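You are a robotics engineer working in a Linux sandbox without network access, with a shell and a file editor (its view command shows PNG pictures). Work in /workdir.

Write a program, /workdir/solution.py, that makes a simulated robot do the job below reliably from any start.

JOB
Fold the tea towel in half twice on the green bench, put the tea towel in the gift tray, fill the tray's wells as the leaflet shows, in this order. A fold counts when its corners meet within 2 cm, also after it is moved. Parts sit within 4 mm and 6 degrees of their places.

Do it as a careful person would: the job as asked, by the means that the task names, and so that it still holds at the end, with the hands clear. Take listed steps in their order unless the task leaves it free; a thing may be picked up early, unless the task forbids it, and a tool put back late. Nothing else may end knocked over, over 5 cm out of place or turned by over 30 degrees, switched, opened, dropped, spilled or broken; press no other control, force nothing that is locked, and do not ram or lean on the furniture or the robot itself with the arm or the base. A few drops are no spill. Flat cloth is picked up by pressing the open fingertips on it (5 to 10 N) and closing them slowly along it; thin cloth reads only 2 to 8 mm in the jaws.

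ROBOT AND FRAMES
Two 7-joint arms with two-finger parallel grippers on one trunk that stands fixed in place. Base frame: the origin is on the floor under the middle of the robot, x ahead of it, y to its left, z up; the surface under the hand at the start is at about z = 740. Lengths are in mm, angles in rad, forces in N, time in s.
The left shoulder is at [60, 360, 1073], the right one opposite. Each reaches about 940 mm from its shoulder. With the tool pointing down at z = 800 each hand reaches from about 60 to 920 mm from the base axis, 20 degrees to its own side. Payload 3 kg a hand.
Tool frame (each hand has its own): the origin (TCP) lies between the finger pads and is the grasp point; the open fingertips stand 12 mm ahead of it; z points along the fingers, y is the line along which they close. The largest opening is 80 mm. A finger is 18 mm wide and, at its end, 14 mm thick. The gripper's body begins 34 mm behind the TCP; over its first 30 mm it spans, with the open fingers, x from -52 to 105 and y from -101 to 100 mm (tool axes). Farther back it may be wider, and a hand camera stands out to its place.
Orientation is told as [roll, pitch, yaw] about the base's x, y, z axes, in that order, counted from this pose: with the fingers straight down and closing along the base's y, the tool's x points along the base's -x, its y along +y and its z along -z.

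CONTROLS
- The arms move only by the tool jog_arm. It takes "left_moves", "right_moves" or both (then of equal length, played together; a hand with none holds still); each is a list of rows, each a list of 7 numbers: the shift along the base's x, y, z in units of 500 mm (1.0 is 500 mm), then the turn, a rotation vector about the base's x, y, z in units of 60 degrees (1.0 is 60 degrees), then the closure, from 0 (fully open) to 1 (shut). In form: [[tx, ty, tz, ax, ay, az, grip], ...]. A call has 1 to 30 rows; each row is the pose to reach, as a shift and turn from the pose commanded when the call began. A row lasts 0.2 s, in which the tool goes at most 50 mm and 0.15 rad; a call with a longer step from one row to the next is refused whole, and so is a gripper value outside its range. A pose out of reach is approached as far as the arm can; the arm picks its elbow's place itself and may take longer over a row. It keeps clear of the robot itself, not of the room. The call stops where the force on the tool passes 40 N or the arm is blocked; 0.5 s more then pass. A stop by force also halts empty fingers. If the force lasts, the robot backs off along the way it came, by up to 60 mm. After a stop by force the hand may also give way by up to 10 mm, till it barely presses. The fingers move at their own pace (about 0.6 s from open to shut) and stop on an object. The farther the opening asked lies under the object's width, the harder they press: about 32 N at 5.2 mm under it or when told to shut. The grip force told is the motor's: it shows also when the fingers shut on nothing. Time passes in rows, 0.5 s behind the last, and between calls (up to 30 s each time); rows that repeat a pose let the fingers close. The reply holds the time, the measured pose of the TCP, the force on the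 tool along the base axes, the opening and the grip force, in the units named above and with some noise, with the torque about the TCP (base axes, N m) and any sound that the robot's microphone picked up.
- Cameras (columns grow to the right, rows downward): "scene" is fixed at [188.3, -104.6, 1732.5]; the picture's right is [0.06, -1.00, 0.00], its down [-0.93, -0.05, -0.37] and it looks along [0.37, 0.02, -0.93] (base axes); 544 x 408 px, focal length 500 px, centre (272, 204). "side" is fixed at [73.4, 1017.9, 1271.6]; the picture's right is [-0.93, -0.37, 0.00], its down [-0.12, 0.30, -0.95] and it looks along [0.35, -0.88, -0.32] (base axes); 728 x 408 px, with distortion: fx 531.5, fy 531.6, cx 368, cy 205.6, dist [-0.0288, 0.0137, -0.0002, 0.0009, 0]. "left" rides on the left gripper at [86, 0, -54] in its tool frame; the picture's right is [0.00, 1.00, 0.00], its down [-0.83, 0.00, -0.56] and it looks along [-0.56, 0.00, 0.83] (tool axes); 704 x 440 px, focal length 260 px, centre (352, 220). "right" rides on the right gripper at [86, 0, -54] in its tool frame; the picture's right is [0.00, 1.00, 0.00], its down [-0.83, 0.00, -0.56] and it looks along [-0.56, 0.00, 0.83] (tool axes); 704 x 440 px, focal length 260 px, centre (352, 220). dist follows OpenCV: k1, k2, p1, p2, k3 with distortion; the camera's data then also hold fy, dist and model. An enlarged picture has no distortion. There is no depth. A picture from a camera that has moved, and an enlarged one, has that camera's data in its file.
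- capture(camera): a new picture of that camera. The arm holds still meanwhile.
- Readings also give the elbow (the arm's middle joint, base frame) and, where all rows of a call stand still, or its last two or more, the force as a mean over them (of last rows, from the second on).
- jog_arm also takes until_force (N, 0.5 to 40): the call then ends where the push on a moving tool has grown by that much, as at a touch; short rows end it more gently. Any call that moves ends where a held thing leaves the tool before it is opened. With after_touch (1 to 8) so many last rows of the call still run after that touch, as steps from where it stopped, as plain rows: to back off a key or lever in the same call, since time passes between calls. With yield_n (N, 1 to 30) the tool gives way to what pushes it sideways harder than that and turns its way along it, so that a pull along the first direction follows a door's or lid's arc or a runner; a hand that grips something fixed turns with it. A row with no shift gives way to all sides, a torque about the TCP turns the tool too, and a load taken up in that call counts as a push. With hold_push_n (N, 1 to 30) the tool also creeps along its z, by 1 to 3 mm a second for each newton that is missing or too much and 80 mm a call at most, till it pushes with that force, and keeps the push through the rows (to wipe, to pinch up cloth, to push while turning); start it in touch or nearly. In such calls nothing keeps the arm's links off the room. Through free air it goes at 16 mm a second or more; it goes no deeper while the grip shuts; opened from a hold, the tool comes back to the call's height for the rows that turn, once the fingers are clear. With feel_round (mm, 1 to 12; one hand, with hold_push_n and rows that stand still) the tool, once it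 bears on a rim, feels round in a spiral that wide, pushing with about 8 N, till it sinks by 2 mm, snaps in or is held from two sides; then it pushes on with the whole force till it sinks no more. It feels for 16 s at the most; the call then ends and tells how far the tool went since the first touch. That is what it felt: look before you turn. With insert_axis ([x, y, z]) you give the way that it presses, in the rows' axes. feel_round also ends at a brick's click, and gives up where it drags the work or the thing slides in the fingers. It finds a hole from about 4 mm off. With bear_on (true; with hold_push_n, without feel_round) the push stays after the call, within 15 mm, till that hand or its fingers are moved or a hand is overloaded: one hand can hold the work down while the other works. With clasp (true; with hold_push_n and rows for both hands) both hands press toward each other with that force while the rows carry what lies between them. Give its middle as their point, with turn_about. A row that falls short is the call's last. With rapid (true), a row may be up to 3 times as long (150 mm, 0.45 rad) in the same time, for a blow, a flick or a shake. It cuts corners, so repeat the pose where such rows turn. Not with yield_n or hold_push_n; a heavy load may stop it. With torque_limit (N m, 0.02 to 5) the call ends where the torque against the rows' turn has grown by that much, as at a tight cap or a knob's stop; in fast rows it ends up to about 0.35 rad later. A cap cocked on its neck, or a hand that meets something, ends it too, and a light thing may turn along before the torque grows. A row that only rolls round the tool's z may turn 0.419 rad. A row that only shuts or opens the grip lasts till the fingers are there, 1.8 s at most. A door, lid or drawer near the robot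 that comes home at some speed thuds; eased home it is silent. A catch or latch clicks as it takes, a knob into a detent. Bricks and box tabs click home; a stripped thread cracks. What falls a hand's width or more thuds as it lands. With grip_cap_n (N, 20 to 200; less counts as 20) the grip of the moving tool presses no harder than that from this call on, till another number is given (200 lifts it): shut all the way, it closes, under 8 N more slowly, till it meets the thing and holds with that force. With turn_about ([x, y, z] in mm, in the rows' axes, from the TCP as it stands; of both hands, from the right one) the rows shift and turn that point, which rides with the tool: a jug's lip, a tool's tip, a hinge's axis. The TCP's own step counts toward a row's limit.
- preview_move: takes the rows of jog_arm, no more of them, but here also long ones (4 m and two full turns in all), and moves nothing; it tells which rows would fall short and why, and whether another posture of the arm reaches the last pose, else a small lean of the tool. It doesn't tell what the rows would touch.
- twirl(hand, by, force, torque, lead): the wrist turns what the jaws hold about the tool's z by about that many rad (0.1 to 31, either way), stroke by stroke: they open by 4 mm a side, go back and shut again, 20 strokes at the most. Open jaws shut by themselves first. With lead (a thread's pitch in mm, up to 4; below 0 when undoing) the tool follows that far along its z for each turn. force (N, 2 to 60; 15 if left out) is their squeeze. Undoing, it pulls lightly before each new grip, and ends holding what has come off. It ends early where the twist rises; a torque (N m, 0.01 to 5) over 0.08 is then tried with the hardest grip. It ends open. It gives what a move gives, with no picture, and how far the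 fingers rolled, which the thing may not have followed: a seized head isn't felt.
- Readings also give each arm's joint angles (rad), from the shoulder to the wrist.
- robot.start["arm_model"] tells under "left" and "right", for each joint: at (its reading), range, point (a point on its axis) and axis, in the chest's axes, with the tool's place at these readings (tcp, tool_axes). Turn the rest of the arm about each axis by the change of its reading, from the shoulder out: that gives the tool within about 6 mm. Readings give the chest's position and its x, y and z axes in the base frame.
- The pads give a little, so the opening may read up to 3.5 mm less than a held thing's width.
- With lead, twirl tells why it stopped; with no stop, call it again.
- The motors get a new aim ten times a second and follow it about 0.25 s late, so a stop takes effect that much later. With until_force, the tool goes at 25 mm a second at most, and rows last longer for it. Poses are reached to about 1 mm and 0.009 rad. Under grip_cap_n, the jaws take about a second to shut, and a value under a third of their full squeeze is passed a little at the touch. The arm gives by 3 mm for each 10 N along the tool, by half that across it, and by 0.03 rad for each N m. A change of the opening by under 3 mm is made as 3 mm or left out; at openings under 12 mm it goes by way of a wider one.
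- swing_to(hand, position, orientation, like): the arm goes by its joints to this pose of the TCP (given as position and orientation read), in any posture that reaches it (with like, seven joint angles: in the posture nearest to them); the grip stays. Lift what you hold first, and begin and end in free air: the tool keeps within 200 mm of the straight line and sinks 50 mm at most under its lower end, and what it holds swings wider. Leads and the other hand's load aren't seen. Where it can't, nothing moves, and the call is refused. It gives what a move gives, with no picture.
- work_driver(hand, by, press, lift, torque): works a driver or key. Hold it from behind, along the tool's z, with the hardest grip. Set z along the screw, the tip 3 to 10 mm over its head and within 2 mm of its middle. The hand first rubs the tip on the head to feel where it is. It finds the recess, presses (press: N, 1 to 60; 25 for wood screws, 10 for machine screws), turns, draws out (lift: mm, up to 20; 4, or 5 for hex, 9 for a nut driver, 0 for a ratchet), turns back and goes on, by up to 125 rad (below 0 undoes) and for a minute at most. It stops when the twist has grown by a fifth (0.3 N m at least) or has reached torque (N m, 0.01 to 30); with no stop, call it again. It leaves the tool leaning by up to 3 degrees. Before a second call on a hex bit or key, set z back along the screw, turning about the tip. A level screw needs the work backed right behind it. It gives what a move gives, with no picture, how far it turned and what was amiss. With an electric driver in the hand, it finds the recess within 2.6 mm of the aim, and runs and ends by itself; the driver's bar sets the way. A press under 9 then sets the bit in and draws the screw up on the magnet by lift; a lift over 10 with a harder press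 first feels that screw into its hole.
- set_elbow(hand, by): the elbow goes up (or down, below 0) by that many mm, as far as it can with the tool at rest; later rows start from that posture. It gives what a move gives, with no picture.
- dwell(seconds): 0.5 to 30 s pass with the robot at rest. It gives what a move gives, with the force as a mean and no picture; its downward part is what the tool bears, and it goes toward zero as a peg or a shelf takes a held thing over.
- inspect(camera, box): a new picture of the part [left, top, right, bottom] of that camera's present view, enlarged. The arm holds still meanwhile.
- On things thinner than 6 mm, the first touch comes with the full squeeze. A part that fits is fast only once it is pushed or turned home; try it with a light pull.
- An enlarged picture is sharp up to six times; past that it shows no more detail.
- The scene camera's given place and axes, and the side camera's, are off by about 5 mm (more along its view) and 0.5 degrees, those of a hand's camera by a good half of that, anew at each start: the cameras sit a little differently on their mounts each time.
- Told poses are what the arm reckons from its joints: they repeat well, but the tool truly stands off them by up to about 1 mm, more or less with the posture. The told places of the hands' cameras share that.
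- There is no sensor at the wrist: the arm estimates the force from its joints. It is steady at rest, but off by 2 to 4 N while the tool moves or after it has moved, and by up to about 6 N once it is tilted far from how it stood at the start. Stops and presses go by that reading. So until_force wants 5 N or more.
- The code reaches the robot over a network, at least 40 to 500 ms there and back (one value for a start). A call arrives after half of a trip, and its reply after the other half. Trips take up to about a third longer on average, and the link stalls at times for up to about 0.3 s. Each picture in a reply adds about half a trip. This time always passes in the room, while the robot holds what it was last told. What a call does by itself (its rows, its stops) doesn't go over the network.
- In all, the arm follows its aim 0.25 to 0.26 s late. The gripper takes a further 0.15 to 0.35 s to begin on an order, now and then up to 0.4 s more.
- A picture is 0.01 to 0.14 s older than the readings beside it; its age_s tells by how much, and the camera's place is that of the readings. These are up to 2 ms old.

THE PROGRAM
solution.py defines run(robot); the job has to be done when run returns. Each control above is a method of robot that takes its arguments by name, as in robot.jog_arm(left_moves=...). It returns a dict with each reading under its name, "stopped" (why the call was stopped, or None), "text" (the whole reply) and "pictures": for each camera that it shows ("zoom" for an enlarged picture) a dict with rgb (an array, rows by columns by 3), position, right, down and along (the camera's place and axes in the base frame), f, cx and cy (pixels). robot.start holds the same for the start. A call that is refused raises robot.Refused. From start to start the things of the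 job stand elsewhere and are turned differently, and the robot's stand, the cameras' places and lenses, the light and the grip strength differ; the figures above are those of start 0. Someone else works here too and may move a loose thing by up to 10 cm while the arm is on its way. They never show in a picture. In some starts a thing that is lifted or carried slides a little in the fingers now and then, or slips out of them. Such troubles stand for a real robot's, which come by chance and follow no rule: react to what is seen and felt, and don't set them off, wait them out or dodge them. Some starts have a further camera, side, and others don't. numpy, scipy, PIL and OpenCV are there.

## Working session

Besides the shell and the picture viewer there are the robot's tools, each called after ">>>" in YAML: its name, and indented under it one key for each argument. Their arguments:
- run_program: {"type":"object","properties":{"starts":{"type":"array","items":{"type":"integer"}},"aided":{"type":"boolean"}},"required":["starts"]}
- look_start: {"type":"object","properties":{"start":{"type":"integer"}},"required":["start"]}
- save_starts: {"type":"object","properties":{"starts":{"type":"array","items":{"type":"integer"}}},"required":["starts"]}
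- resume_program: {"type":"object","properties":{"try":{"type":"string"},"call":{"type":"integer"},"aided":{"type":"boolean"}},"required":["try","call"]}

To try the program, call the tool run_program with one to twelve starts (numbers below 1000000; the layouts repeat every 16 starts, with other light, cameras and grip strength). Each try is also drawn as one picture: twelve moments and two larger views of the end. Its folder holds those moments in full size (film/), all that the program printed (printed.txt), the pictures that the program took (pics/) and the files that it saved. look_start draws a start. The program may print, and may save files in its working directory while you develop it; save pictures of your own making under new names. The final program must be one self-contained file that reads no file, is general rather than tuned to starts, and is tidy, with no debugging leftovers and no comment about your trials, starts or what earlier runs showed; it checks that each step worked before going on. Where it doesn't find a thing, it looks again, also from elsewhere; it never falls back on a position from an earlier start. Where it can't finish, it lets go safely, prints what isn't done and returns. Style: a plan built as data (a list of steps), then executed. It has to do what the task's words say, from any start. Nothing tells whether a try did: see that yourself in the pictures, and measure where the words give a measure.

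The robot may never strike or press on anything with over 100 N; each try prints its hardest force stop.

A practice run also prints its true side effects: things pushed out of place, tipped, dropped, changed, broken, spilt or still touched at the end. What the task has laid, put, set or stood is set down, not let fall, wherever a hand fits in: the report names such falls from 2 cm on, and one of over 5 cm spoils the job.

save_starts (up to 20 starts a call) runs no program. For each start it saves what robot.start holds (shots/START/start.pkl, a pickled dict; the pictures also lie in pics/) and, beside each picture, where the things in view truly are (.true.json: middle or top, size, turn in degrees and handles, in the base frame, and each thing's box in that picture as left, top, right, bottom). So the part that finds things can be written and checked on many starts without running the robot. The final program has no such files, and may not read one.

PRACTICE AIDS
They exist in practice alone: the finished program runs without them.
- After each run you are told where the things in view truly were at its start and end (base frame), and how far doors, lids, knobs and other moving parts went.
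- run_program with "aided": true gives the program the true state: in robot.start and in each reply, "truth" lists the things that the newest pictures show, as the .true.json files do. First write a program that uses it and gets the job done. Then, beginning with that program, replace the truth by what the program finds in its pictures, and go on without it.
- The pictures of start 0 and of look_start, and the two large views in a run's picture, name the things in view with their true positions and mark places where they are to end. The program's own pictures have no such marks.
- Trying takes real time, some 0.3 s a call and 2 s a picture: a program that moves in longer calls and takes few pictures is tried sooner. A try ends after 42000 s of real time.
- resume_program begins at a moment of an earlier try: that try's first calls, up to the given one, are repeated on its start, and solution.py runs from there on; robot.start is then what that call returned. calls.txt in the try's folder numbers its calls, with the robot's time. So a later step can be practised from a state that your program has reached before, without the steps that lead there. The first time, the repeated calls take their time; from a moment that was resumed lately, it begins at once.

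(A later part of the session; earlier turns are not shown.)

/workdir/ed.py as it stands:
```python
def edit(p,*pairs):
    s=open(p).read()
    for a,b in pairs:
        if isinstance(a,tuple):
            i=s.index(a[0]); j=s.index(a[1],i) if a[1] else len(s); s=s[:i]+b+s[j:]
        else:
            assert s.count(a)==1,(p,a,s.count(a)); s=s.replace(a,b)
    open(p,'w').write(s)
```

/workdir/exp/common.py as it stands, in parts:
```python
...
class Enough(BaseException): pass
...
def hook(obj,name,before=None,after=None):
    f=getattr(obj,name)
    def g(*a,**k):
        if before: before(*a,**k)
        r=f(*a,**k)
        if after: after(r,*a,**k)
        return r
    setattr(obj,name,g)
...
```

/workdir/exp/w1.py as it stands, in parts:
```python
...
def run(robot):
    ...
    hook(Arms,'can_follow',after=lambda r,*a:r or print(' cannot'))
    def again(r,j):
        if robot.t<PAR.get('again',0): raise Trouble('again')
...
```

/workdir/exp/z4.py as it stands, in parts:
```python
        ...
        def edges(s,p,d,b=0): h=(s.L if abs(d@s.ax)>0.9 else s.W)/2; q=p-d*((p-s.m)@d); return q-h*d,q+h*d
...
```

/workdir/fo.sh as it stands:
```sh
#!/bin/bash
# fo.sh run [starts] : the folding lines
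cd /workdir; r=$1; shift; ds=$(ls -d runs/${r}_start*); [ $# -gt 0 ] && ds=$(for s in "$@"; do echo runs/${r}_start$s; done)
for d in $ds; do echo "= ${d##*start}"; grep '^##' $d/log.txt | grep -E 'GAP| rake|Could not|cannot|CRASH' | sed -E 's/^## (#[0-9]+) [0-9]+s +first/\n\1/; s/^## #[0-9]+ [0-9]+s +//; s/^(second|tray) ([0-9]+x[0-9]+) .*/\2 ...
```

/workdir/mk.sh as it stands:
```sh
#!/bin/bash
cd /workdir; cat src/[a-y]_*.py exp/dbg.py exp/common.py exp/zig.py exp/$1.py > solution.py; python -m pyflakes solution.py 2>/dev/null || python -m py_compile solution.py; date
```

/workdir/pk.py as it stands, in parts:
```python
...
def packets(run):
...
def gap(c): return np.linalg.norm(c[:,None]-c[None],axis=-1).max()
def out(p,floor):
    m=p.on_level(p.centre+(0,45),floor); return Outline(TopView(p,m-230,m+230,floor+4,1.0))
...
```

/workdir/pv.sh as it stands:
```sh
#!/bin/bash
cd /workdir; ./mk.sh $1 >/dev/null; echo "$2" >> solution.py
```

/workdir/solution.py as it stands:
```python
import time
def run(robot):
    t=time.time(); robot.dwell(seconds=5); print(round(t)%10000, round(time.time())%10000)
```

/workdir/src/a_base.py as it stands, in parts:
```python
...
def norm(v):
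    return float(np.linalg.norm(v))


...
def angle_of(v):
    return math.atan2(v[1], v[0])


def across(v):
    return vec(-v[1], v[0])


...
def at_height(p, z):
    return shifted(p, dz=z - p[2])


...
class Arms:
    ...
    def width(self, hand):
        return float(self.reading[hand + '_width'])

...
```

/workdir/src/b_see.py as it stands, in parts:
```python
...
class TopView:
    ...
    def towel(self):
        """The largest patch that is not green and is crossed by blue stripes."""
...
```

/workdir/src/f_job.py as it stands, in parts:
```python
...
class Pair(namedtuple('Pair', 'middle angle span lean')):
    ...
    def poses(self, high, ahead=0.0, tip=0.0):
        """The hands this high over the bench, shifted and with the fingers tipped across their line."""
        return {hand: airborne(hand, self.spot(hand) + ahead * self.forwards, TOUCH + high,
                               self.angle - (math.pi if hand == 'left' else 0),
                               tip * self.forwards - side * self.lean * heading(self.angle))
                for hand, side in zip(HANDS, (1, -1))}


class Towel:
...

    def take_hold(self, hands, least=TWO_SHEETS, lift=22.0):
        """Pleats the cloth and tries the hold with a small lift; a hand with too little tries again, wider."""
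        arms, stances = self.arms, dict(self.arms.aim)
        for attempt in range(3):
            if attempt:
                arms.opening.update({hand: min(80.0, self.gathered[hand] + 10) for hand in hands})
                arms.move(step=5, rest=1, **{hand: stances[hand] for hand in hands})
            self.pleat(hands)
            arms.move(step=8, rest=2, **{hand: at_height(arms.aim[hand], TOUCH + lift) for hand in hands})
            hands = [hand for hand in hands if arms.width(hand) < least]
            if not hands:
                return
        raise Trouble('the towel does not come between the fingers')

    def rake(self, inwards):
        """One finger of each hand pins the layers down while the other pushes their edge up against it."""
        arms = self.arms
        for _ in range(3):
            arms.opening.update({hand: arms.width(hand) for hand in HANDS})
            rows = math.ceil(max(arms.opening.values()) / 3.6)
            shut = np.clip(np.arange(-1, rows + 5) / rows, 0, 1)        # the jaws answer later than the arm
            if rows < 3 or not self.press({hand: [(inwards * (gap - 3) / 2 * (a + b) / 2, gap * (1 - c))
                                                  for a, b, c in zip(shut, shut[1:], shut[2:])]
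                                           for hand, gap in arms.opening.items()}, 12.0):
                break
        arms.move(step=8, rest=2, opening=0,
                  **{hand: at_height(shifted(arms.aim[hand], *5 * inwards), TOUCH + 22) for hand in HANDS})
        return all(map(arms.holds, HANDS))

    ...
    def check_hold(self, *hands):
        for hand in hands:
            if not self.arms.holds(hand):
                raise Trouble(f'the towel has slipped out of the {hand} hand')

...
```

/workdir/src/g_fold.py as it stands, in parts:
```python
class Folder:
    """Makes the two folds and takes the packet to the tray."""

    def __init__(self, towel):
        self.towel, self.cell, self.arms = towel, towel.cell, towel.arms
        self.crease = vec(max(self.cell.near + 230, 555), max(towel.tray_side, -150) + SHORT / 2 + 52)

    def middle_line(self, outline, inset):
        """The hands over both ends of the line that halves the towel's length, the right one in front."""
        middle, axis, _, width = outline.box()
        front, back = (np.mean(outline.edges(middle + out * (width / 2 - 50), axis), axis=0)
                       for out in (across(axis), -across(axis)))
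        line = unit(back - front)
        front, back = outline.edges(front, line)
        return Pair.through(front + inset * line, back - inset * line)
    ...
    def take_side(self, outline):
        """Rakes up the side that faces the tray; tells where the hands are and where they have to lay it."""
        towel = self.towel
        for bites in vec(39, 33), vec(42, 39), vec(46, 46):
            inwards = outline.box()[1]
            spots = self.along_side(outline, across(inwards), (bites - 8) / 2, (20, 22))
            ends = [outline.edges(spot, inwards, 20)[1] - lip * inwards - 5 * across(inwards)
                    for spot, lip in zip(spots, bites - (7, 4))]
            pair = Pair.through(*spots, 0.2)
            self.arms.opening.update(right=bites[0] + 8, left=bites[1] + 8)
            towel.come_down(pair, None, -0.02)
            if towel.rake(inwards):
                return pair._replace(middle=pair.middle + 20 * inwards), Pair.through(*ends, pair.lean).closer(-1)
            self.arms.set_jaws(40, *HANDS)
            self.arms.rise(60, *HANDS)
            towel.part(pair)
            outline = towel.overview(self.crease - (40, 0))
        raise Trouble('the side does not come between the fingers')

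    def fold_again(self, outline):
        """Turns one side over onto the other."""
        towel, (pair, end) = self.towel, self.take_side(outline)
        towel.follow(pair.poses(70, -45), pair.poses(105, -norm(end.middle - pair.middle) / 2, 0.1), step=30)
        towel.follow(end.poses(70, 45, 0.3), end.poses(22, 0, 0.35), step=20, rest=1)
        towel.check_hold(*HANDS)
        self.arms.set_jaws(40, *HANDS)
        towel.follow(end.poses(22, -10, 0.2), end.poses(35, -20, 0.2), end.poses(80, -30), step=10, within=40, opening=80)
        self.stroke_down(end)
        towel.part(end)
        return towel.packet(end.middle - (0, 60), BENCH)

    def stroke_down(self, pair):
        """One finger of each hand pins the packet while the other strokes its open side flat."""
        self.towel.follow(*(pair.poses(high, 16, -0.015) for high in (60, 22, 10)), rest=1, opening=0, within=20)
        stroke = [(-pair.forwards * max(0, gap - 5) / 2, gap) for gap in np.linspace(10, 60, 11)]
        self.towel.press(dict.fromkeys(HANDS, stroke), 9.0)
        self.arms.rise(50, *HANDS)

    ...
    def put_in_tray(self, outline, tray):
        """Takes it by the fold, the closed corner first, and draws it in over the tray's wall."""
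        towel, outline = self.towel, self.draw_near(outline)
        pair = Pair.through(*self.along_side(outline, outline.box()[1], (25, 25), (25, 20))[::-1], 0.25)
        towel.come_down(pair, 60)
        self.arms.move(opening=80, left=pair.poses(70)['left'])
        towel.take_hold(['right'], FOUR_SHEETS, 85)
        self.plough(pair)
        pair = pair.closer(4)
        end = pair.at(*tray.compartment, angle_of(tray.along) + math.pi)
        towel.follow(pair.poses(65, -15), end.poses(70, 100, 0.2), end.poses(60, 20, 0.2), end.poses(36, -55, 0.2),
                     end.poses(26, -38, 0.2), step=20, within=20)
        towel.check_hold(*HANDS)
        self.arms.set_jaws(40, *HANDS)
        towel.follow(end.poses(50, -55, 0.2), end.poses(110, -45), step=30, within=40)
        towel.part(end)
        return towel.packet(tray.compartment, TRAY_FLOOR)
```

View /workdir/v/a.png

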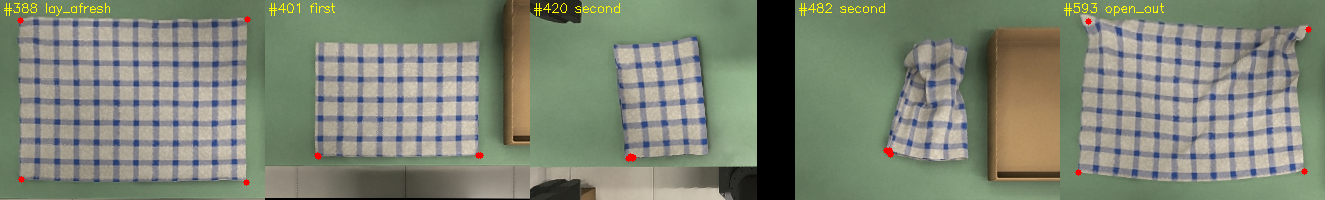

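```bash
cd /workdir && cp -r src old/src_159 && python - <<'E'
from ed import edit
edit('src/g_fold.py',
('''    """Makes the two folds and takes the packet to the tray."""

''','''    """Makes the two folds and takes the packet to the tray."""

    BITES = vec(48, 35)     # how much of the side the near and the far hand rake up
    STROKE = 80

'''),
('for bites in vec(39, 33), vec(42, 39), vec(46, 46):','for bites in self.BITES, self.BITES + 5, self.BITES + 10:'),
('- 5 * across(inwards)','- 3 * across(inwards)'),
('bites - (7, 4)','bites + (2, 1)'),
('''            if towel.rake(inwards):
                return pair._replace(middle=pair.middle + 20 * inwards),''','''            if towel.rake(inwards) and self.arms.width('right') > 2.85:
                return pair._replace(middle=pair.middle + 23 * inwards),'''),
('end.poses(22, -10, 0.2), end.poses(35, -20, 0.2), end.poses(80, -30)','end.poses(22, -14, 0.2), end.poses(35, -26, 0.2), end.poses(80, -36)'),
('np.linspace(10, 60, 11)','np.linspace(10, self.STROKE, 12)'),
('''        towel.take_hold(['right'], FOUR_SHEETS, 85)
''','''        towel.take_hold(['right'], FOUR_SHEETS)
        self.arms.go(step=8, rest=2, right=at_height(self.arms.aim['right'], TOUCH + 85))
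        towel.check_hold('right')
'''))
edit('src/f_job.py',('least=TWO_SHEETS, lift=22.0','least=TWO_SHEETS'),('TOUCH + lift','TOUCH + 22'))
E
grep -n "take_hold(" src/*.py
cat > pc.py <<'E'
from pk import *
def wave(o,spot,r,ax):
    off=o.view.xy-spot; w=np.exp(-2*(off**2).sum(-1)/r**2)*(o.depth>3); c=w>0.02
    b=o.view.blue[c]-np.average(o.view.blue[c],weights=w[c]); sd=np.sqrt(np.average(b**2,weights=w[c]))
    a=angle_of(ax)+np.linspace(-.1,.1,9); z=(w[c]*b)@np.exp(2j*math.pi/CHECK*off[c]@[np.cos(a),np.sin(a)])/w[c].sum()/sd
    z=z[np.argmax(abs(z))]; return abs(z),np.angle(z)*CHECK/2/math.pi
for run in sys.argv[1:]:
  for n,p,fl,c in packets(run):
    if gap(c)>100: continue
    o=out(p,fl); m,ax,L,W=o.box(); ax=ax*np.sign(ax[0]); ac=across(ax); ln=lambda p,d:round(norm(np.subtract(*o.edges(p,d,20))))
    side=o.edges(m-85*ax,ac,20)[1]; hem=o.edges(m+55*ac,ax,20)[0]; cor=side+ax*((hem-side)@ax); s=cor+50*ax-50*ac
    (a1,p1),(a2,p2)=wave(o,s,60,ac),wave(o,s,60,ax); (a3,_),(a4,_)=wave(o,m-40*ax,140,ac),wave(o,m-40*ax,140,ax)
    q=c[np.argsort(c[:,2])]; f=lambda v:','.join(f'{x:.0f}' for x in v)
    print(f"{n:9} G{gap(c):2.0f} {L:.0f}x{W:.0f} w{ln(m-85*ax,ac)},{ln(m+85*ax,ac)} l{ln(m+55*ac,ax)},{ln(m-55*ac,ax)} a{a1:.2f},{a2:.2f} A{a3:.2f},{a4:.2f} ph{p1:.0f},{p2:.0f} | y{f((q[:,:2]-cor)@ac)} x{f((q[:,:2]-cor)@ax)} z{q[-1,2]-q[0,2]:.0f}")
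E
python pc.py 159
```

```text
src/f_job.py:142:    def take_hold(self, hands, least=TWO_SHEETS):
src/f_job.py:189:            self.take_hold(pressed)
src/f_job.py:476:        self.towel.take_hold(HANDS)
src/g_fold.py:35:        towel.take_hold(HANDS)
src/g_fold.py:110:        towel.take_hold(['right'], FOUR_SHEETS)
102#269   G21 243x175 w172,171 l228,235 a0.37,0.41 A0.34,0.38 ph3,16 | y-24,-22,-6,-12 x5,2,4,9 z11
102#304t  G23 240x168 w158,165 l229,227 a0.31,0.38 A0.23,0.35 ph9,19 | y-29,-28,-10,-10 x2,-2,5,8 z11
102#460   G19 242x173 w170,168 l228,238 a0.38,0.40 A0.35,0.38 ph3,18 | y-19,-17,-12,-10 x4,6,14,7 z17
102#495t  G18 234x168 w162,160 l229,226 a0.37,0.39 A0.35,0.38 ph8,16 | y-23,-18,-11,-10 x2,4,6,9 z11
104#466   G74 243x177 w176,168 l225,238 a0.16,0.27 A0.24,0.32 ph-14,-16 | y-21,-22,-6,-76 x5,4,14,28 z26
104#507t  G34 248x179 w172,174 l239,233 a0.33,0.34 A0.31,0.35 ph-19,-7 | y-27,-28,-9,-26 x5,7,32,34 z11
106#447   G51 236x179 w178,162 l233,233 a0.31,0.34 A0.09,0.31 ph3,-8 | y-15,-18,-55,-4 x1,3,15,21 z10
106#488t  G49 246x179 w165,166 l244,222 a0.31,0.30 A0.22,0.30 ph4,-3 | y-16,-22,-56,-7 x5,4,18,24 z11
107#550   G21 243x176 w175,171 l227,237 a0.39,0.39 A0.36,0.37 ph5,16 | y-7,-28,-27,-13 x7,4,5,11 z14
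107#590t  G22 239x179 w159,175 l232,231 a0.37,0.38 A0.35,0.37 ph9,17 | y-12,-32,-31,-14 x7,7,4,8 z13
109#252   G10 242x169 w167,166 l227,237 a0.37,0.37 A0.33,0.36 ph-11,-15 | y-8,-10,-1,-9 x2,3,-1,2 z8
109#287t  G 9 241x165 w146,163 l233,234 a0.36,0.37 A0.33,0.36 ph-5,-10 | y-12,-12,-7,-9 x6,5,4,3 z8
109#417   G 9 239x171 w167,166 l227,234 a0.38,0.39 A0.37,0.38 ph7,11 | y-2,0,3,-2 x2,4,2,1 z9
109#452t  G 7 233x158 w149,156 l230,221 a0.35,0.36 A0.32,0.35 ph11,17 | y-7,-6,-8,-6 x4,2,2,0 z6
110#480   G18 235x166 w165,161 l225,232 a0.38,0.38 A0.37,0.38 ph-5,-13 | y-17,-3,-14,-7 x-0,7,-1,5 z14
110#521t  G20 241x171 w161,167 l236,225 a0.37,0.35 A0.36,0.36 ph-6,-4 | y-14,-5,-12,-7 x2,15,1,16 z11
111#382t  G15 239x157 w156,155 l233,224 a0.37,0.38 A0.34,0.38 ph9,15 | y-15,-6,-17,-6 x-1,6,-2,4 z10
114#418   G10 234x169 w165,167 l225,229 a0.38,0.40 A0.38,0.39 ph6,15 | y-13,-14,-5,-10 x-1,-0,-0,3 z7
```

```bash
cd /workdir && python - <<'E'
from ed import edit
edit('exp/w1.py',("    def again(r,j):","""    def vary(*a):
        if PAR.get('vary'): g=np.random.default_rng(robot.n); v={k:x[g.integers(len(x))] for k,x in PAR['vary'].items()}; [setattr(Folder,k,x) for k,x in v.items()]; print(' rake',list(map(int,np.hstack(list(v.values())))))
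    hook(Folder,'fold_once',before=vary)
    def again(r,j):"""))
E
./mk.sh m1 >/dev/null; python mock.py "[(510,330,300,430,0)]*3+[(510,330,324,455,0)]" | tail -5
./pv.sh w1 "PAR=dict(cap=1300,again=850,vary=dict(BITES=[vec(44,35),vec(47,35),vec(51,35)],STROKE=[62,80]))"
```

```text
mock ok 101.4
```

>>> run_program:
  starts: [115,116,117,118,119,120,121,122,123,124,125,126]
  aided: true

```text
start 115: the program ran to its end; ended at 1219 s after 559 calls; force stops 0; side effects: gt tray tipped; gt tray on the floor; gt flask on the floor; gt tin on the floor; gt towel on the floor; picture: runs/162_start115/film.png
truly, at the start (base frame, mm): tea towel middle [570.0, 185.0, 756.0], its own corners [[531.0, 103.0, 741.0], [623.0, 82.0, 741.0], [521.0, 299.0, 741.0], [490.0, 235.0, 743.0]], 27% lying open; green bench top [795.0, 0.0, 740.0], turned 90.0 degrees; gift tray top [600.0, -243.0, 744.0], turned 90.0 degrees; copper cup middle [926.0, -311.0, 770.0], turned -48.0 degrees; copper cup middle [694.0, -3.0, 770.0], turned 41.0 degrees; tea tin middle [827.0, -456.0, 775.0], turned 28.0 degrees; pocket flask middle [841.0, -196.0, 820.0], turned 140.0 degrees; gift tray middle [600.0, -280.0, 757.0], turned -90.0 degrees; gift leaflet middle [1015.0, -8.0, 873.0], turned -87.0 degrees
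truly, at the end (base frame, mm): tea towel middle [171.0, -226.0, 29.0], its own corners [[243.0, -129.0, 25.0], [160.0, -164.0, 67.0], [134.0, -143.0, 52.0], [223.0, -166.0, 18.0]], 13% lying open; green bench top [795.0, 0.0, 740.0], turned 90.0 degrees; gift tray top [257.0, -231.0, 64.0], turned 115.0 degrees; copper cup middle [501.0, -382.0, 770.0], turned -47.0 degrees; copper cup middle [-322.0, -292.0, 24.0], turned 82.0 degrees; tea tin middle [204.0, -347.0, 21.0], turned -178.0 degrees; pocket flask middle [193.0, -1894.0, 24.0], turned -81.0 degrees

start 116: the program ran to its end; ended at 1301 s after 505 calls; force stops 9, the hardest at 71 N; side effects: none; picture: runs/162_start116/film.png
truly, at the start (base frame, mm): tea towel middle [423.0, 206.0, 757.0], its own corners [[384.0, 123.0, 741.0], [470.0, 92.0, 741.0], [375.0, 312.0, 741.0], [327.0, 231.0, 748.0]], 29% lying open; green bench top [595.0, 50.0, 740.0], turned 90.0 degrees; gift tray top [400.0, -193.0, 744.0], turned 90.0 degrees; copper cup middle [655.0, -164.0, 770.0], turned 138.0 degrees; copper cup middle [638.0, 12.0, 770.0], turned -98.0 degrees; tea tin middle [488.0, -7.0, 775.0], turned 15.0 degrees; pocket flask middle [666.0, -290.0, 820.0], turned -115.0 degrees; gift tray middle [400.0, -230.0, 757.0], turned -90.0 degrees; gift leaflet middle [842.0, -62.0, 873.0], turned -93.0 degrees; large mug box middle [890.0, -390.0, 840.0], turned -88.0 degrees; large mug box middle [890.0, -500.0, 840.0], turned -91.0 degrees
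truly, at the end (base frame, mm): tea towel middle [456.0, 332.0, 741.0], its own corners [[631.0, 111.0, 741.0], [308.0, 101.0, 751.0], [282.0, 553.0, 741.0], [607.0, 566.0, 741.0]], 100% lying open; green bench top [595.0, 50.0, 740.0], turned 90.0 degrees; gift tray top [400.0, -193.0, 744.0], turned 90.0 degrees; copper cup middle [655.0, -164.0, 770.0], turned 138.0 degrees; copper cup middle [439.0, -508.0, 770.0], turned -105.0 degrees; tea tin middle [356.0, -515.0, 775.0], turned 17.0 degrees; pocket flask middle [666.0, -290.0, 820.0], turned -115.0 degrees

start 117: the program ran to its end; ended at 1337 s after 603 calls; force stops 0; side effects: none; picture: runs/162_start117/film.png
truly, at the start (base frame, mm): tea towel middle [630.0, 260.0, 760.0], its own corners [[572.0, 206.0, 741.0], [625.0, 150.0, 745.0], [634.0, 376.0, 741.0], [561.0, 388.0, 741.0]], 26% lying open; green bench top [745.0, 0.0, 740.0], turned 90.0 degrees; gift tray top [550.0, -243.0, 744.0], turned 90.0 degrees; copper cup middle [668.0, 50.0, 770.0], turned -118.0 degrees; copper cup middle [748.0, -82.0, 770.0], turned 30.0 degrees; tea tin middle [806.0, 41.0, 775.0], turned -99.0 degrees; pocket flask middle [802.0, -287.0, 820.0], turned 8.0 degrees; gift tray middle [550.0, -280.0, 757.0], turned -90.0 degrees
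truly, at the end (base frame, mm): tea towel middle [542.0, -252.0, 750.0], its own corners [[433.0, -197.0, 758.0], [428.0, -187.0, 746.0], [426.0, -188.0, 747.0], [430.0, -193.0, 752.0]], 25% lying open; green bench top [745.0, 0.0, 740.0], turned 90.0 degrees; gift tray top [550.0, -243.0, 744.0], turned 90.0 degrees; copper cup middle [449.0, -383.0, 774.0], turned -115.0 degrees; copper cup middle [516.0, -382.0, 774.0], turned 34.0 degrees; tea tin middle [585.0, -383.0, 779.0], turned -124.0 degrees; pocket flask middle [653.0, -382.0, 824.0], turned 11.0 degrees; gift tray middle [550.0, -280.0, 757.0], turned -90.0 degrees

start 118: the program ran to its end; ended at 1801 s after 791 calls; force stops 0; side effects: none; picture: runs/162_start118/film.png
truly, at the start (base frame, mm): tea towel middle [489.0, 156.0, 758.0], its own corners [[401.0, 120.0, 741.0], [460.0, 44.0, 741.0], [519.0, 269.0, 741.0], [532.0, 320.0, 741.0]], 28% lying open; green bench top [695.0, -50.0, 740.0], turned 90.0 degrees; gift tray top [500.0, -293.0, 744.0], turned 90.0 degrees; copper cup middle [791.0, -47.0, 770.0], turned 67.0 degrees; copper cup middle [595.0, -81.0, 770.0], turned 21.0 degrees; tea tin middle [729.0, -365.0, 775.0], turned -179.0 degrees; pocket flask middle [743.0, -196.0, 820.0], turned 31.0 degrees; gift tray middle [500.0, -330.0, 757.0], turned -90.0 degrees
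truly, at the end (base frame, mm): tea towel middle [490.0, -291.0, 749.0], its own corners [[381.0, -219.0, 753.0], [364.0, -243.0, 747.0], [371.0, -227.0, 750.0], [381.0, -241.0, 750.0]], 26% lying open; green bench top [695.0, -50.0, 740.0], turned 90.0 degrees; gift tray top [496.0, -290.0, 744.0], turned 90.0 degrees; copper cup middle [394.0, -428.0, 774.0], turned 68.0 degrees; copper cup middle [462.0, -429.0, 774.0], turned 35.0 degrees; tea tin middle [529.0, -428.0, 779.0], turned -180.0 degrees; pocket flask middle [597.0, -428.0, 824.0], turned 31.0 degrees; gift tray middle [496.0, -327.0, 757.0], turned -90.0 degrees

start 119: the program ran to its end; ended at 1332 s after 503 calls; force stops 0; side effects: none; picture: runs/162_start119/film.png
truly, at the start (base frame, mm): tea towel middle [551.0, 345.0, 758.0], its own corners [[474.0, 295.0, 741.0], [547.0, 245.0, 741.0], [571.0, 463.0, 741.0], [491.0, 441.0, 748.0]], 27% lying open; green bench top [645.0, 100.0, 740.0], turned 90.0 degrees; gift tray top [450.0, -143.0, 744.0], turned 90.0 degrees; copper cup middle [656.0, -18.0, 770.0], turned 32.0 degrees; copper cup middle [499.0, 68.0, 770.0], turned -149.0 degrees; tea tin middle [680.0, -127.0, 775.0], turned 78.0 degrees; pocket flask middle [647.0, -230.0, 820.0], turned -120.0 degrees; gift tray middle [450.0, -180.0, 757.0], turned -90.0 degrees; large mug box middle [940.0, -340.0, 840.0], turned -88.0 degrees; large mug box middle [940.0, -450.0, 840.0], turned -91.0 degrees; gift leaflet middle [871.0, 72.0, 873.0], turned -81.0 degrees
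truly, at the end (base frame, mm): tea towel middle [533.0, 305.0, 743.0], its own corners [[380.0, 78.0, 741.0], [656.0, 122.0, 741.0], [680.0, 538.0, 749.0], [395.0, 521.0, 741.0]], 90% lying open; green bench top [645.0, 100.0, 740.0], turned 90.0 degrees; gift tray top [450.0, -143.0, 744.0], turned 90.0 degrees; copper cup middle [610.0, -470.0, 770.0], turned 31.0 degrees; copper cup middle [700.0, -470.0, 770.0], turned -151.0 degrees; tea tin middle [520.0, -471.0, 775.0], turned 78.0 degrees; pocket flask middle [400.0, -472.0, 820.0], turned -122.0 degrees

start 120: the program ran to its end; ended at 1081 s after 481 calls; force stops 0; side effects: none; picture: runs/162_start120/film.png
truly, at the start (base frame, mm): tea towel middle [589.0, 253.0, 759.0], its own corners [[551.0, 177.0, 741.0], [627.0, 156.0, 741.0], [574.0, 331.0, 741.0], [508.0, 360.0, 741.0]], 26% lying open; green bench top [745.0, 0.0, 740.0], turned 90.0 degrees; gift tray top [550.0, -243.0, 744.0], turned 90.0 degrees; copper cup middle [661.0, -60.0, 770.0], turned 137.0 degrees; copper cup middle [758.0, -225.0, 770.0], turned -139.0 degrees; tea tin middle [805.0, -10.0, 775.0], turned 116.0 degrees; pocket flask middle [778.0, -418.0, 820.0], turned 134.0 degrees; gift tray middle [550.0, -280.0, 757.0], turned -90.0 degrees
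truly, at the end (base frame, mm): tea towel middle [552.0, -248.0, 750.0], its own corners [[431.0, -187.0, 749.0], [449.0, -199.0, 761.0], [442.0, -187.0, 762.0], [430.0, -190.0, 749.0]], 25% lying open; green bench top [745.0, 0.0, 740.0], turned 90.0 degrees; gift tray top [551.0, -243.0, 744.0], turned 90.0 degrees; copper cup middle [518.0, -383.0, 774.0], turned 141.0 degrees; copper cup middle [449.0, -383.0, 774.0], turned -141.0 degrees; tea tin middle [585.0, -382.0, 779.0], turned 140.0 degrees; pocket flask middle [653.0, -383.0, 824.0], turned 131.0 degrees; gift tray middle [551.0, -280.0, 757.0], turned -90.0 degrees

start 121: the program ran to its end; ended at 1464 s after 528 calls; force stops 0; side effects: none; picture: runs/162_start121/film.png
truly, at the start (base frame, mm): tea towel middle [618.0, 42.0, 757.0], its own corners [[529.0, 1.0, 741.0], [578.0, -72.0, 741.0], [660.0, 151.0, 741.0], [642.0, 190.0, 741.0]], 26% lying open; green bench top [795.0, -100.0, 740.0], turned 90.0 degrees; gift tray top [600.0, -343.0, 744.0], turned 90.0 degrees; copper cup middle [803.0, -202.0, 770.0], turned -45.0 degrees; copper cup middle [733.0, -113.0, 770.0], turned -43.0 degrees; tea tin middle [883.0, -505.0, 775.0], turned 59.0 degrees; pocket flask middle [805.0, -439.0, 820.0], turned 115.0 degrees
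truly, at the end (base frame, mm): tea towel middle [714.0, 262.0, 745.0], its own corners [[805.0, -7.0, 749.0], [692.0, 269.0, 743.0], [513.0, 450.0, 748.0], [790.0, 439.0, 741.0]], 45% lying open; green bench top [795.0, -100.0, 740.0], turned 90.0 degrees; gift tray top [600.0, -343.0, 744.0], turned 90.0 degrees; copper cup middle [700.0, -672.0, 770.0], turned -43.0 degrees; copper cup middle [550.0, -596.0, 770.0], turned -43.0 degrees; tea tin middle [608.0, -671.0, 775.0], turned 57.0 degrees; pocket flask middle [488.0, -671.0, 820.0], turned 114.0 degrees

start 122: the program ran to its end; ended at 1955 s after 803 calls; force stops 0; side effects: none; picture: runs/162_start122/film.png
truly, at the start (base frame, mm): tea towel middle [442.0, 311.0, 760.0], its own corners [[369.0, 252.0, 741.0], [430.0, 189.0, 743.0], [471.0, 426.0, 741.0], [377.0, 399.0, 741.0]], 25% lying open; green bench top [645.0, 100.0, 740.0], turned 90.0 degrees; gift tray top [450.0, -143.0, 744.0], turned 90.0 degrees; copper cup middle [710.0, -24.0, 770.0], turned 68.0 degrees; copper cup middle [703.0, -132.0, 770.0], turned 119.0 degrees; tea tin middle [498.0, 54.0, 775.0], turned 158.0 degrees; pocket flask middle [541.0, 152.0, 820.0], turned -77.0 degrees; gift tray middle [450.0, -180.0, 757.0], turned -90.0 degrees; gift leaflet middle [871.0, 0.0, 873.0], turned -91.0 degrees
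truly, at the end (base frame, mm): tea towel middle [455.0, -145.0, 749.0], its own corners [[338.0, -76.0, 745.0], [346.0, -100.0, 758.0], [347.0, -81.0, 762.0], [342.0, -86.0, 762.0]], 26% lying open; green bench top [645.0, 100.0, 740.0], turned 90.0 degrees; gift tray top [455.0, -143.0, 744.0], turned 90.0 degrees; copper cup middle [423.0, -282.0, 774.0], turned 66.0 degrees; copper cup middle [353.0, -283.0, 774.0], turned 119.0 degrees; tea tin middle [490.0, -282.0, 779.0], turned 166.0 degrees; pocket flask middle [558.0, -282.0, 824.0], turned -80.0 degrees; gift tray middle [455.0, -180.0, 757.0], turned -90.0 degrees

start 123: the program ran to its end; ended at 1311 s after 560 calls; force stops 0; side effects: none; picture: runs/162_start123/film.png
truly, at the start (base frame, mm): tea towel middle [606.0, 225.0, 758.0], its own corners [[545.0, 158.0, 741.0], [632.0, 135.0, 741.0], [597.0, 332.0, 741.0], [502.0, 305.0, 742.0]], 28% lying open; green bench top [795.0, -50.0, 740.0], turned 90.0 degrees; gift tray top [600.0, -293.0, 744.0], turned 90.0 degrees; copper cup middle [757.0, -24.0, 770.0], turned 55.0 degrees; copper cup middle [895.0, -396.0, 770.0], turned 104.0 degrees; tea tin middle [797.0, -208.0, 775.0], turned 108.0 degrees; pocket flask middle [798.0, -326.0, 820.0], turned 95.0 degrees; gift tray middle [600.0, -330.0, 757.0], turned -90.0 degrees
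truly, at the end (base frame, mm): tea towel middle [621.0, 173.0, 742.0], its own corners [[781.0, -55.0, 749.0], [460.0, -44.0, 759.0], [461.0, 402.0, 741.0], [783.0, 397.0, 749.0]], 100% lying open; green bench top [795.0, -50.0, 740.0], turned 90.0 degrees; gift tray top [600.0, -293.0, 744.0], turned 90.0 degrees; copper cup middle [699.0, -610.0, 770.0], turned 54.0 degrees; copper cup middle [895.0, -396.0, 770.0], turned 104.0 degrees; tea tin middle [608.0, -611.0, 775.0], turned 106.0 degrees; pocket flask middle [488.0, -611.0, 820.0], turned 96.0 degrees

start 124: the program ran to its end; ended at 1451 s after 627 calls; force stops 3, the hardest at 61 N; side effects: none; picture: runs/162_start124/film.png
truly, at the start (base frame, mm): tea towel middle [414.0, 227.0, 755.0], its own corners [[376.0, 155.0, 741.0], [448.0, 113.0, 745.0], [374.0, 339.0, 741.0], [305.0, 349.0, 741.0]], 30% lying open; green bench top [645.0, 0.0, 740.0], turned 90.0 degrees; gift tray top [450.0, -243.0, 744.0], turned 90.0 degrees; copper cup middle [716.0, -53.0, 770.0], turned -96.0 degrees; copper cup middle [708.0, -138.0, 770.0], turned 49.0 degrees; tea tin middle [730.0, -265.0, 775.0], turned 8.0 degrees; pocket flask middle [619.0, -82.0, 820.0], turned 153.0 degrees; gift tray middle [450.0, -280.0, 757.0], turned -90.0 degrees
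truly, at the end (base frame, mm): tea towel middle [446.0, -121.0, 750.0], its own corners [[339.0, -33.0, 753.0], [352.0, -45.0, 751.0], [343.0, -79.0, 763.0], [339.0, -33.0, 752.0]], 27% lying open; green bench top [645.0, 0.0, 740.0], turned 90.0 degrees; gift tray top [455.0, -101.0, 744.0], turned 86.0 degrees; copper cup middle [645.0, -559.0, 770.0], turned -94.0 degrees; copper cup middle [434.0, -560.0, 770.0], turned 31.0 degrees; tea tin middle [345.0, -559.0, 775.0], turned 11.0 degrees; pocket flask middle [525.0, -558.0, 820.0], turned 155.0 degrees

start 125: the program ran to its end; ended at 1261 s after 557 calls; force stops 0; side effects: none; picture: runs/162_start125/film.png
truly, at the start (base frame, mm): tea towel middle [535.0, 164.0, 758.0], its own corners [[487.0, 84.0, 741.0], [578.0, 65.0, 742.0], [505.0, 246.0, 741.0], [397.0, 157.0, 743.0]], 27% lying open; green bench top [695.0, -50.0, 740.0], turned 90.0 degrees; gift tray top [500.0, -293.0, 744.0], turned 90.0 degrees; copper cup middle [558.0, -52.0, 770.0], turned 6.0 degrees; copper cup middle [664.0, -107.0, 770.0], turned -70.0 degrees; tea tin middle [743.0, -363.0, 775.0], turned -110.0 degrees; pocket flask middle [721.0, -209.0, 820.0], turned -83.0 degrees; gift tray middle [500.0, -330.0, 757.0], turned -90.0 degrees; gift leaflet middle [917.0, -194.0, 873.0], turned -90.0 degrees
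truly, at the end (base frame, mm): tea towel middle [500.0, -301.0, 750.0], its own corners [[384.0, -228.0, 745.0], [387.0, -260.0, 753.0], [386.0, -242.0, 748.0], [384.0, -248.0, 747.0]], 25% lying open; green bench top [695.0, -50.0, 740.0], turned 90.0 degrees; gift tray top [502.0, -293.0, 744.0], turned 90.0 degrees; copper cup middle [401.0, -433.0, 774.0], turned 3.0 degrees; copper cup middle [469.0, -433.0, 774.0], turned -74.0 degrees; tea tin middle [536.0, -432.0, 779.0], turned -113.0 degrees; pocket flask middle [604.0, -432.0, 824.0], turned -80.0 degrees; gift tray middle [502.0, -330.0, 757.0], turned -90.0 degrees

start 126: the program ran to its end; ended at 1619 s after 637 calls; force stops 0; side effects: none; picture: runs/162_start126/film.png
truly, at the start (base frame, mm): tea towel middle [537.0, 359.0, 759.0], its own corners [[463.0, 283.0, 741.0], [571.0, 268.0, 741.0], [516.0, 459.0, 744.0], [419.0, 412.0, 741.0]], 31% lying open; green bench top [745.0, 100.0, 740.0], turned 90.0 degrees; gift tray top [550.0, -143.0, 744.0], turned 90.0 degrees; copper cup middle [615.0, 73.0, 770.0], turned -106.0 degrees; copper cup middle [794.0, 39.0, 770.0], turned -26.0 degrees; tea tin middle [756.0, -54.0, 775.0], turned 26.0 degrees; pocket flask middle [774.0, -317.0, 820.0], turned 109.0 degrees; gift tray middle [550.0, -180.0, 757.0], turned -90.0 degrees
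truly, at the end (base frame, mm): tea towel middle [555.0, -146.0, 751.0], its own corners [[447.0, -74.0, 748.0], [445.0, -98.0, 757.0], [446.0, -88.0, 768.0], [443.0, -78.0, 749.0]], 24% lying open; green bench top [745.0, 100.0, 740.0], turned 90.0 degrees; gift tray top [551.0, -143.0, 744.0], turned 90.0 degrees; copper cup middle [450.0, -282.0, 774.0], turned -108.0 degrees; copper cup middle [517.0, -282.0, 774.0], turned -68.0 degrees; tea tin middle [585.0, -282.0, 779.0], turned 23.0 degrees; pocket flask middle [653.0, -282.0, 824.0], turned 108.0 degrees; gift tray middle [551.0, -180.0, 757.0], turned -90.0 degrees
```

```bash
cd /workdir; ./fo.sh 162; python pc.py 162
```

```text
= 115
rake [47,35,62] 
#294 331x229 G2 2 [1,-1,2] [1,0,2] rake [2.9,2.7] rake [3.6,3.0] >laid y-4,3,-18 x-3,7,10 z1,1,18,11 G23 >fold y-3,6,-11 x-2,7,7 z1,2,15,7 G19 237x179 >plough 7.2 3.4 y-5,-2,-18 x-3,4,4 z1,1,16,7 G19 >tray y-3,-3,-15 x-2,8,3 z5,6,20,10 G17 240x178 ! the gift tray is not in view. ! the gift tray is not in view. ! the gift tray is not in view. ! the gift tray is not in view. ! the gift tray is not in view. ! the gift tray is not in view. 
= 116
= 117
rake [51,35,80] 
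#210 330x228 G6 7 [1,1,6] [3,-6,2] rake [2.9,5.1] >laid y-6,-8,-21 x3,-3,5 z1,3,17,18 G27 >fold y-4,-1,-18 x4,-3,2 z1,3,8,10 G20 232x172 >plough 7.5 3.5 y-1,0,-16 x4,-2,0 z1,3,10,11 G19 >tray y-1,-2,-15 x2,-1,0 z5,7,17,12 G17 231x167 ! again. rake [44,35,62] 
#424 330x229 G3 5 [0,4,3] [-1,1,3] rake [3.1,5.3] >laid y1,-4,-18 x-1,-3,0 z2,4,11,23 G28 >fold y2,-4,-8 x0,-6,-2 z2,4,6,15 G15 234x170 >plough 7.5 3.3 y2,-7,-14 x0,-1,5 z3,5,10,16 G20 >tray y-1,-6,-10 x-2,2,5 z6,7,12,18 G16 238x171 
= 118
rake [44,35,80] 
#288 336x234 G10 17 [1,-9,4] [13,11,2] rake [2.6,2.6] rake [5.0,4.0] >laid y10,14,-5 x12,11,22 z3,4,18,7 G25 >fold y10,21,1 x12,11,13 z3,3,10,7 G25 240x177 >plough 4.3 4.0 y12,18,-3 x13,16,18 z3,4,10,7 G25 >tray y16,23,2 x7,18,18 z7,10,13,10 G30 251x176 ! the pocket flask does not stand in its well. ! the pocket flask is not between the fingers. ! the copper cup is not between the fingers. 
= 119
rake [51,35,80] 
#237 330x232 G2 3 [0,0,2] [1,-3,1] rake [2.5,2.8] rake [4.3,3.4] >laid y-6,16,-18 x-1,10,7 z1,2,18,13 G34 >fold y-5,29,-6 x0,8,3 z1,2,12,9 G36 241x185 >plough 5.9 4.3 y-5,28,-12 x0,6,-1 z1,2,12,10 G41 >tray y-2,31,-7 x-1,9,-4 z5,6,14,16 G40 242x185 ! again. 
= 120
rake [44,35,62] 
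#286 333x232 G3 5 [0,-5,1] [1,-3,1] rake [3.6,2.5] rake [8.0,3.2] >laid y-4,-11,-45 x-1,9,5 z5,5,23,22 G48 >fold y-4,-1,-27 x-1,9,3 z4,5,18,19 G31 239x179 >plough 3.4 3.4 y-4,-6,-32 x-1,9,5 z4,5,18,17 G35 >tray y-4,-1,-13 x-1,11,18 z8,9,22,21 G26 244x177 
= 121
rake [47,35,80] 
#242 332x230 G2 4 [0,3,3] [-1,1,2] rake [2.5,10.3] >laid y1,-3,-12 x0,5,4 z2,3,12,17 G20 >fold y3,-2,-9 x0,2,1 z1,2,7,12 G16 238x168 >plough 6.3 3.8 y2,-2,-10 x0,3,3 z1,2,8,10 G15 >tray y3,7,6 x0,9,6 z5,7,12,15 G13 240x168 ! again. 
= 122
rake [47,35,80] 
#211 334x234 G6 6 [0,-4,4] [0,-1,6] rake [3.1,2.7] rake [3.9,2.7] rake [4.7,4.3] >laid y-1,-16,-25 x-1,4,23 z1,7,22,18 G38 >fold y-1,6,-10 x0,4,14 z1,4,10,11 G20 238x175 >plough 3.9 3.5 y-2,2,-15 x0,3,12 z1,6,11,11 G22 >tray y0,8,-11 x0,10,22 z5,11,15,15 G27 244x178 ! again. rake [47,35,62] 
#423 335x232 G9 30 [1,-9,2] [8,-18,22] rake [3.9,2.3] rake [9.8,3.5] >laid y-10,-20,-31 x2,0,3 z2,18,24,16 G34 >fold y-10,-7,-21 x3,7,6 z1,17,19,14 G25 236x172 >plough 4.3 3.9 y-7,-3,-22 x6,11,13 z1,15,16,15 G29 >tray y-9,-4,-23 x4,9,8 z5,22,23,18 G28 242x173 ! the copper cup is not between the fingers. ! the copper cup does not go into its well. ! the copper cup does not go into its well. ! the copper cup does not go into its well. 
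= 123
rake [47,35,80] 
#236 330x232 G2 4 [-2,-1,1] [2,-3,2] rake [2.4,4.2] >laid y-4,-12,-20 x1,-3,1 z4,7,21,16 G23 >fold y-3,-2,-16 x2,-3,-2 z2,5,11,9 G18 234x172 >plough 4.5 3.5 y-3,-1,-17 x2,-2,-3 z2,5,12,7 G18 >tray y-1,2,-15 x1,5,4 z6,9,18,10 G19 232x176 ! again. 
= 124
rake [44,35,80] 
#307 331x230 G5 7 [1,3,4] [1,1,7] rake [4.0,5.1] >laid y1,-4,-22 x0,4,9 z1,8,12,24 G33 >fold y0,-3,-11 x-1,2,4 z1,5,6,19 G21 237x166 >plough 4.4 5.3 y0,-2,-18 x0,6,10 z1,5,7,20 G28 ! the left hand stayed 51 mm short: None. rake [47,35,80] 
#566 334x231 G6 12 [3,8,9] [1,5,3] rake [2.9,10.0] >laid y5,-2,-62 x0,18,24 z6,9,10,21 G72 >fold y5,-2,-57 x0,14,23 z7,9,9,17 G67 240x174 >plough 4.9 7.0 y4,-8,-64 x0,12,16 z7,9,6,13 G70 ! the left hand stayed 51 mm short: None. 
= 125
rake [44,35,62] 
#369 331x229 G5 6 [-1,-5,3] [1,-4,2] rake [2.7,2.4] rake [5.1,3.6] >laid y-4,4,-26 x-1,8,14 z1,3,3,10 G31 >fold y-4,4,-13 x0,8,9 z1,3,3,8 G18 237x171 >plough 4.8 3.6 y-4,-1,-20 x0,4,7 z1,3,4,8 G22 >tray y-20,-14,-31 x0,2,3 z5,7,8,13 G32 232x173 
= 126
rake [51,35,80] 
#238 331x230 G4 9 [0,3,2] [1,0,9] rake [2.3,6.4] >laid y1,-3,-12 x2,7,17 z1,7,21,22 G30 >fold y1,5,-4 x1,4,13 z1,4,11,12 G17 234x172 >plough 4.4 3.7 y0,1,-14 x1,6,13 z1,5,12,13 G23 >tray y3,8,-3 x0,9,14 z5,8,15,13 G16 237x176 ! again. rake [47,35,80] 
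#448 334x234 G6 7 [1,-7,1] [-3,-5,2] rake [3.2,2.5] rake [4.6,3.2] >laid y-5,-22,-31 x-4,-1,-2 z3,3,23,24 G37 >fold y-6,-3,-19 x-4,-4,-7 z2,3,19,12 G23 237x175 >plough 5.3 3.7 y-6,-5,-24 x-3,-3,-4 z2,3,19,15 G28 >tray y-4,-14,-24 x-3,-1,-1 z8,9,28,17 G26 236x175 
115#321   G19 237x178 w176,170 l230,233 a0.33,0.37 A0.31,0.37 ph-14,19 | y-18,-21,-30,-13 x4,2,10,11 z14
115#363t  G18 239x178 w172,165 l236,230 a0.32,0.34 A0.32,0.34 ph-10,-19 | y-16,-19,-31,-19 x4,2,8,12 z16
117#228   G20 228x168 w165,165 l219,225 a0.31,0.33 A0.31,0.34 ph-16,-18 | y1,-3,1,-17 x1,4,-2,0 z9
117#278t  G17 226x163 w152,157 l224,223 a0.28,0.35 A0.26,0.34 ph-11,-14 | y-7,-8,-22,-9 x1,3,-0,-0 z12
117#442   G15 230x166 w164,164 l225,228 a0.39,0.38 A0.37,0.37 ph-7,-13 | y2,4,-2,-6 x7,7,1,4 z13
117#484t  G16 228x168 w149,163 l226,221 a0.34,0.35 A0.30,0.34 ph-9,-11 | y-2,-3,-8,-13 x0,-2,2,5 z12
118#315   G25 240x177 w177,167 l233,237 a0.27,0.35 A0.30,0.36 ph16,-16 | y-29,-19,-28,-8 x-9,3,4,2 z7
118#363t  G30 251x178 w160,174 l244,233 a0.27,0.30 A0.32,0.33 ph17,-9 | y-25,-10,-26,-5 x-7,3,11,15 z6
119#264   G36 242x186 w181,175 l225,236 a0.24,0.38 A0.24,0.35 ph13,-14 | y-31,-36,-37,-2 x-2,-2,0,8 z11
119#306t  G40 245x175 w169,167 l231,225 a0.22,0.38 A0.22,0.37 ph9,-18 | y-34,-36,-3,-41 x-1,-2,9,-5 z11
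120#313   G31 242x179 w179,164 l229,236 a0.31,0.39 A0.30,0.37 ph18,-11 | y-14,-18,-15,-41 x7,6,16,10 z15
120#361t  G26 245x177 w164,150 l242,221 a0.31,0.28 A0.30,0.30 ph-9,2 | y-16,-19,-30,-18 x7,5,23,17 z14
121#259   G16 238x167 w165,163 l226,233 a0.37,0.38 A0.37,0.37 ph-10,-15 | y-6,-3,-9,-15 x2,3,3,1 z11
121#300t  G13 235x167 w143,166 l217,220 a0.26,0.35 A0.16,0.33 ph1,17 | y-20,-17,-13,-14 x-18,-18,-8,-11 z10
122#250   G20 241x176 w173,171 l234,237 a0.31,0.29 A0.31,0.31 ph-7,-5 | y-18,-19,-12,-29 x3,3,7,16 z10
122#293t  G27 246x179 w173,163 l244,228 a0.25,0.23 A0.27,0.28 ph-14,9 | y-19,-19,-33,-12 x4,4,24,14 z10
122#451   G25 238x174 w172,164 l222,232 a0.30,0.38 A0.28,0.37 ph-13,-15 | y-10,-32,-20,-18 x3,7,5,10 z18
122#493t  G28 245x175 w168,166 l237,225 a0.29,0.34 A0.30,0.33 ph-11,-8 | y-9,-33,-19,-14 x3,9,6,12 z18
123#253   G18 232x171 w169,169 l226,229 a0.34,0.37 A0.34,0.37 ph-16,-15 | y-7,-10,-22,-8 x5,7,1,2 z9
123#294t  G19 230x171 w159,166 l229,220 a0.28,0.36 A0.29,0.34 ph-19,-13 | y-12,-13,-27,-10 x-1,0,2,4 z12
124#325   G21 233x163 w162,160 l222,231 a0.39,0.40 A0.37,0.39 ph-6,13 | y1,1,-2,-10 x2,1,4,4 z18
124#585   G67 236x171 w168,160 l225,233 a0.37,0.26 A0.34,0.28 ph-1,-12 | y-5,-1,-9,-65 x1,1,14,16 z10
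125#396   G18 236x169 w162,167 l225,232 a0.35,0.39 A0.33,0.37 ph-1,-13 | y-6,-3,-10,-20 x0,8,0,9 z7
125#432t  G32 230x170 w161,158 l225,224 a0.32,0.36 A0.32,0.36 ph-10,-13 | y-9,-29,-23,-40 x2,1,3,3 z8
126#254   G17 233x171 w169,167 l224,230 a0.37,0.36 A0.35,0.36 ph-12,-9 | y-10,-9,-5,-16 x1,3,6,14 z11
126#295t  G16 236x169 w163,155 l234,226 a0.33,0.32 A0.33,0.34 ph-13,-5 | y-16,-13,-19,-8 x3,3,17,12 z10
126#476   G23 235x173 w172,167 l230,233 a0.33,0.38 A0.34,0.37 ph-10,-15 | y-11,-17,-29,-14 x11,7,3,7 z17
126#518t  G26 236x175 w165,139 l230,218 a0.32,0.34 A0.29,0.32 ph-7,-12 | y-5,-9,-29,-19 x8,5,5,6 z20
```

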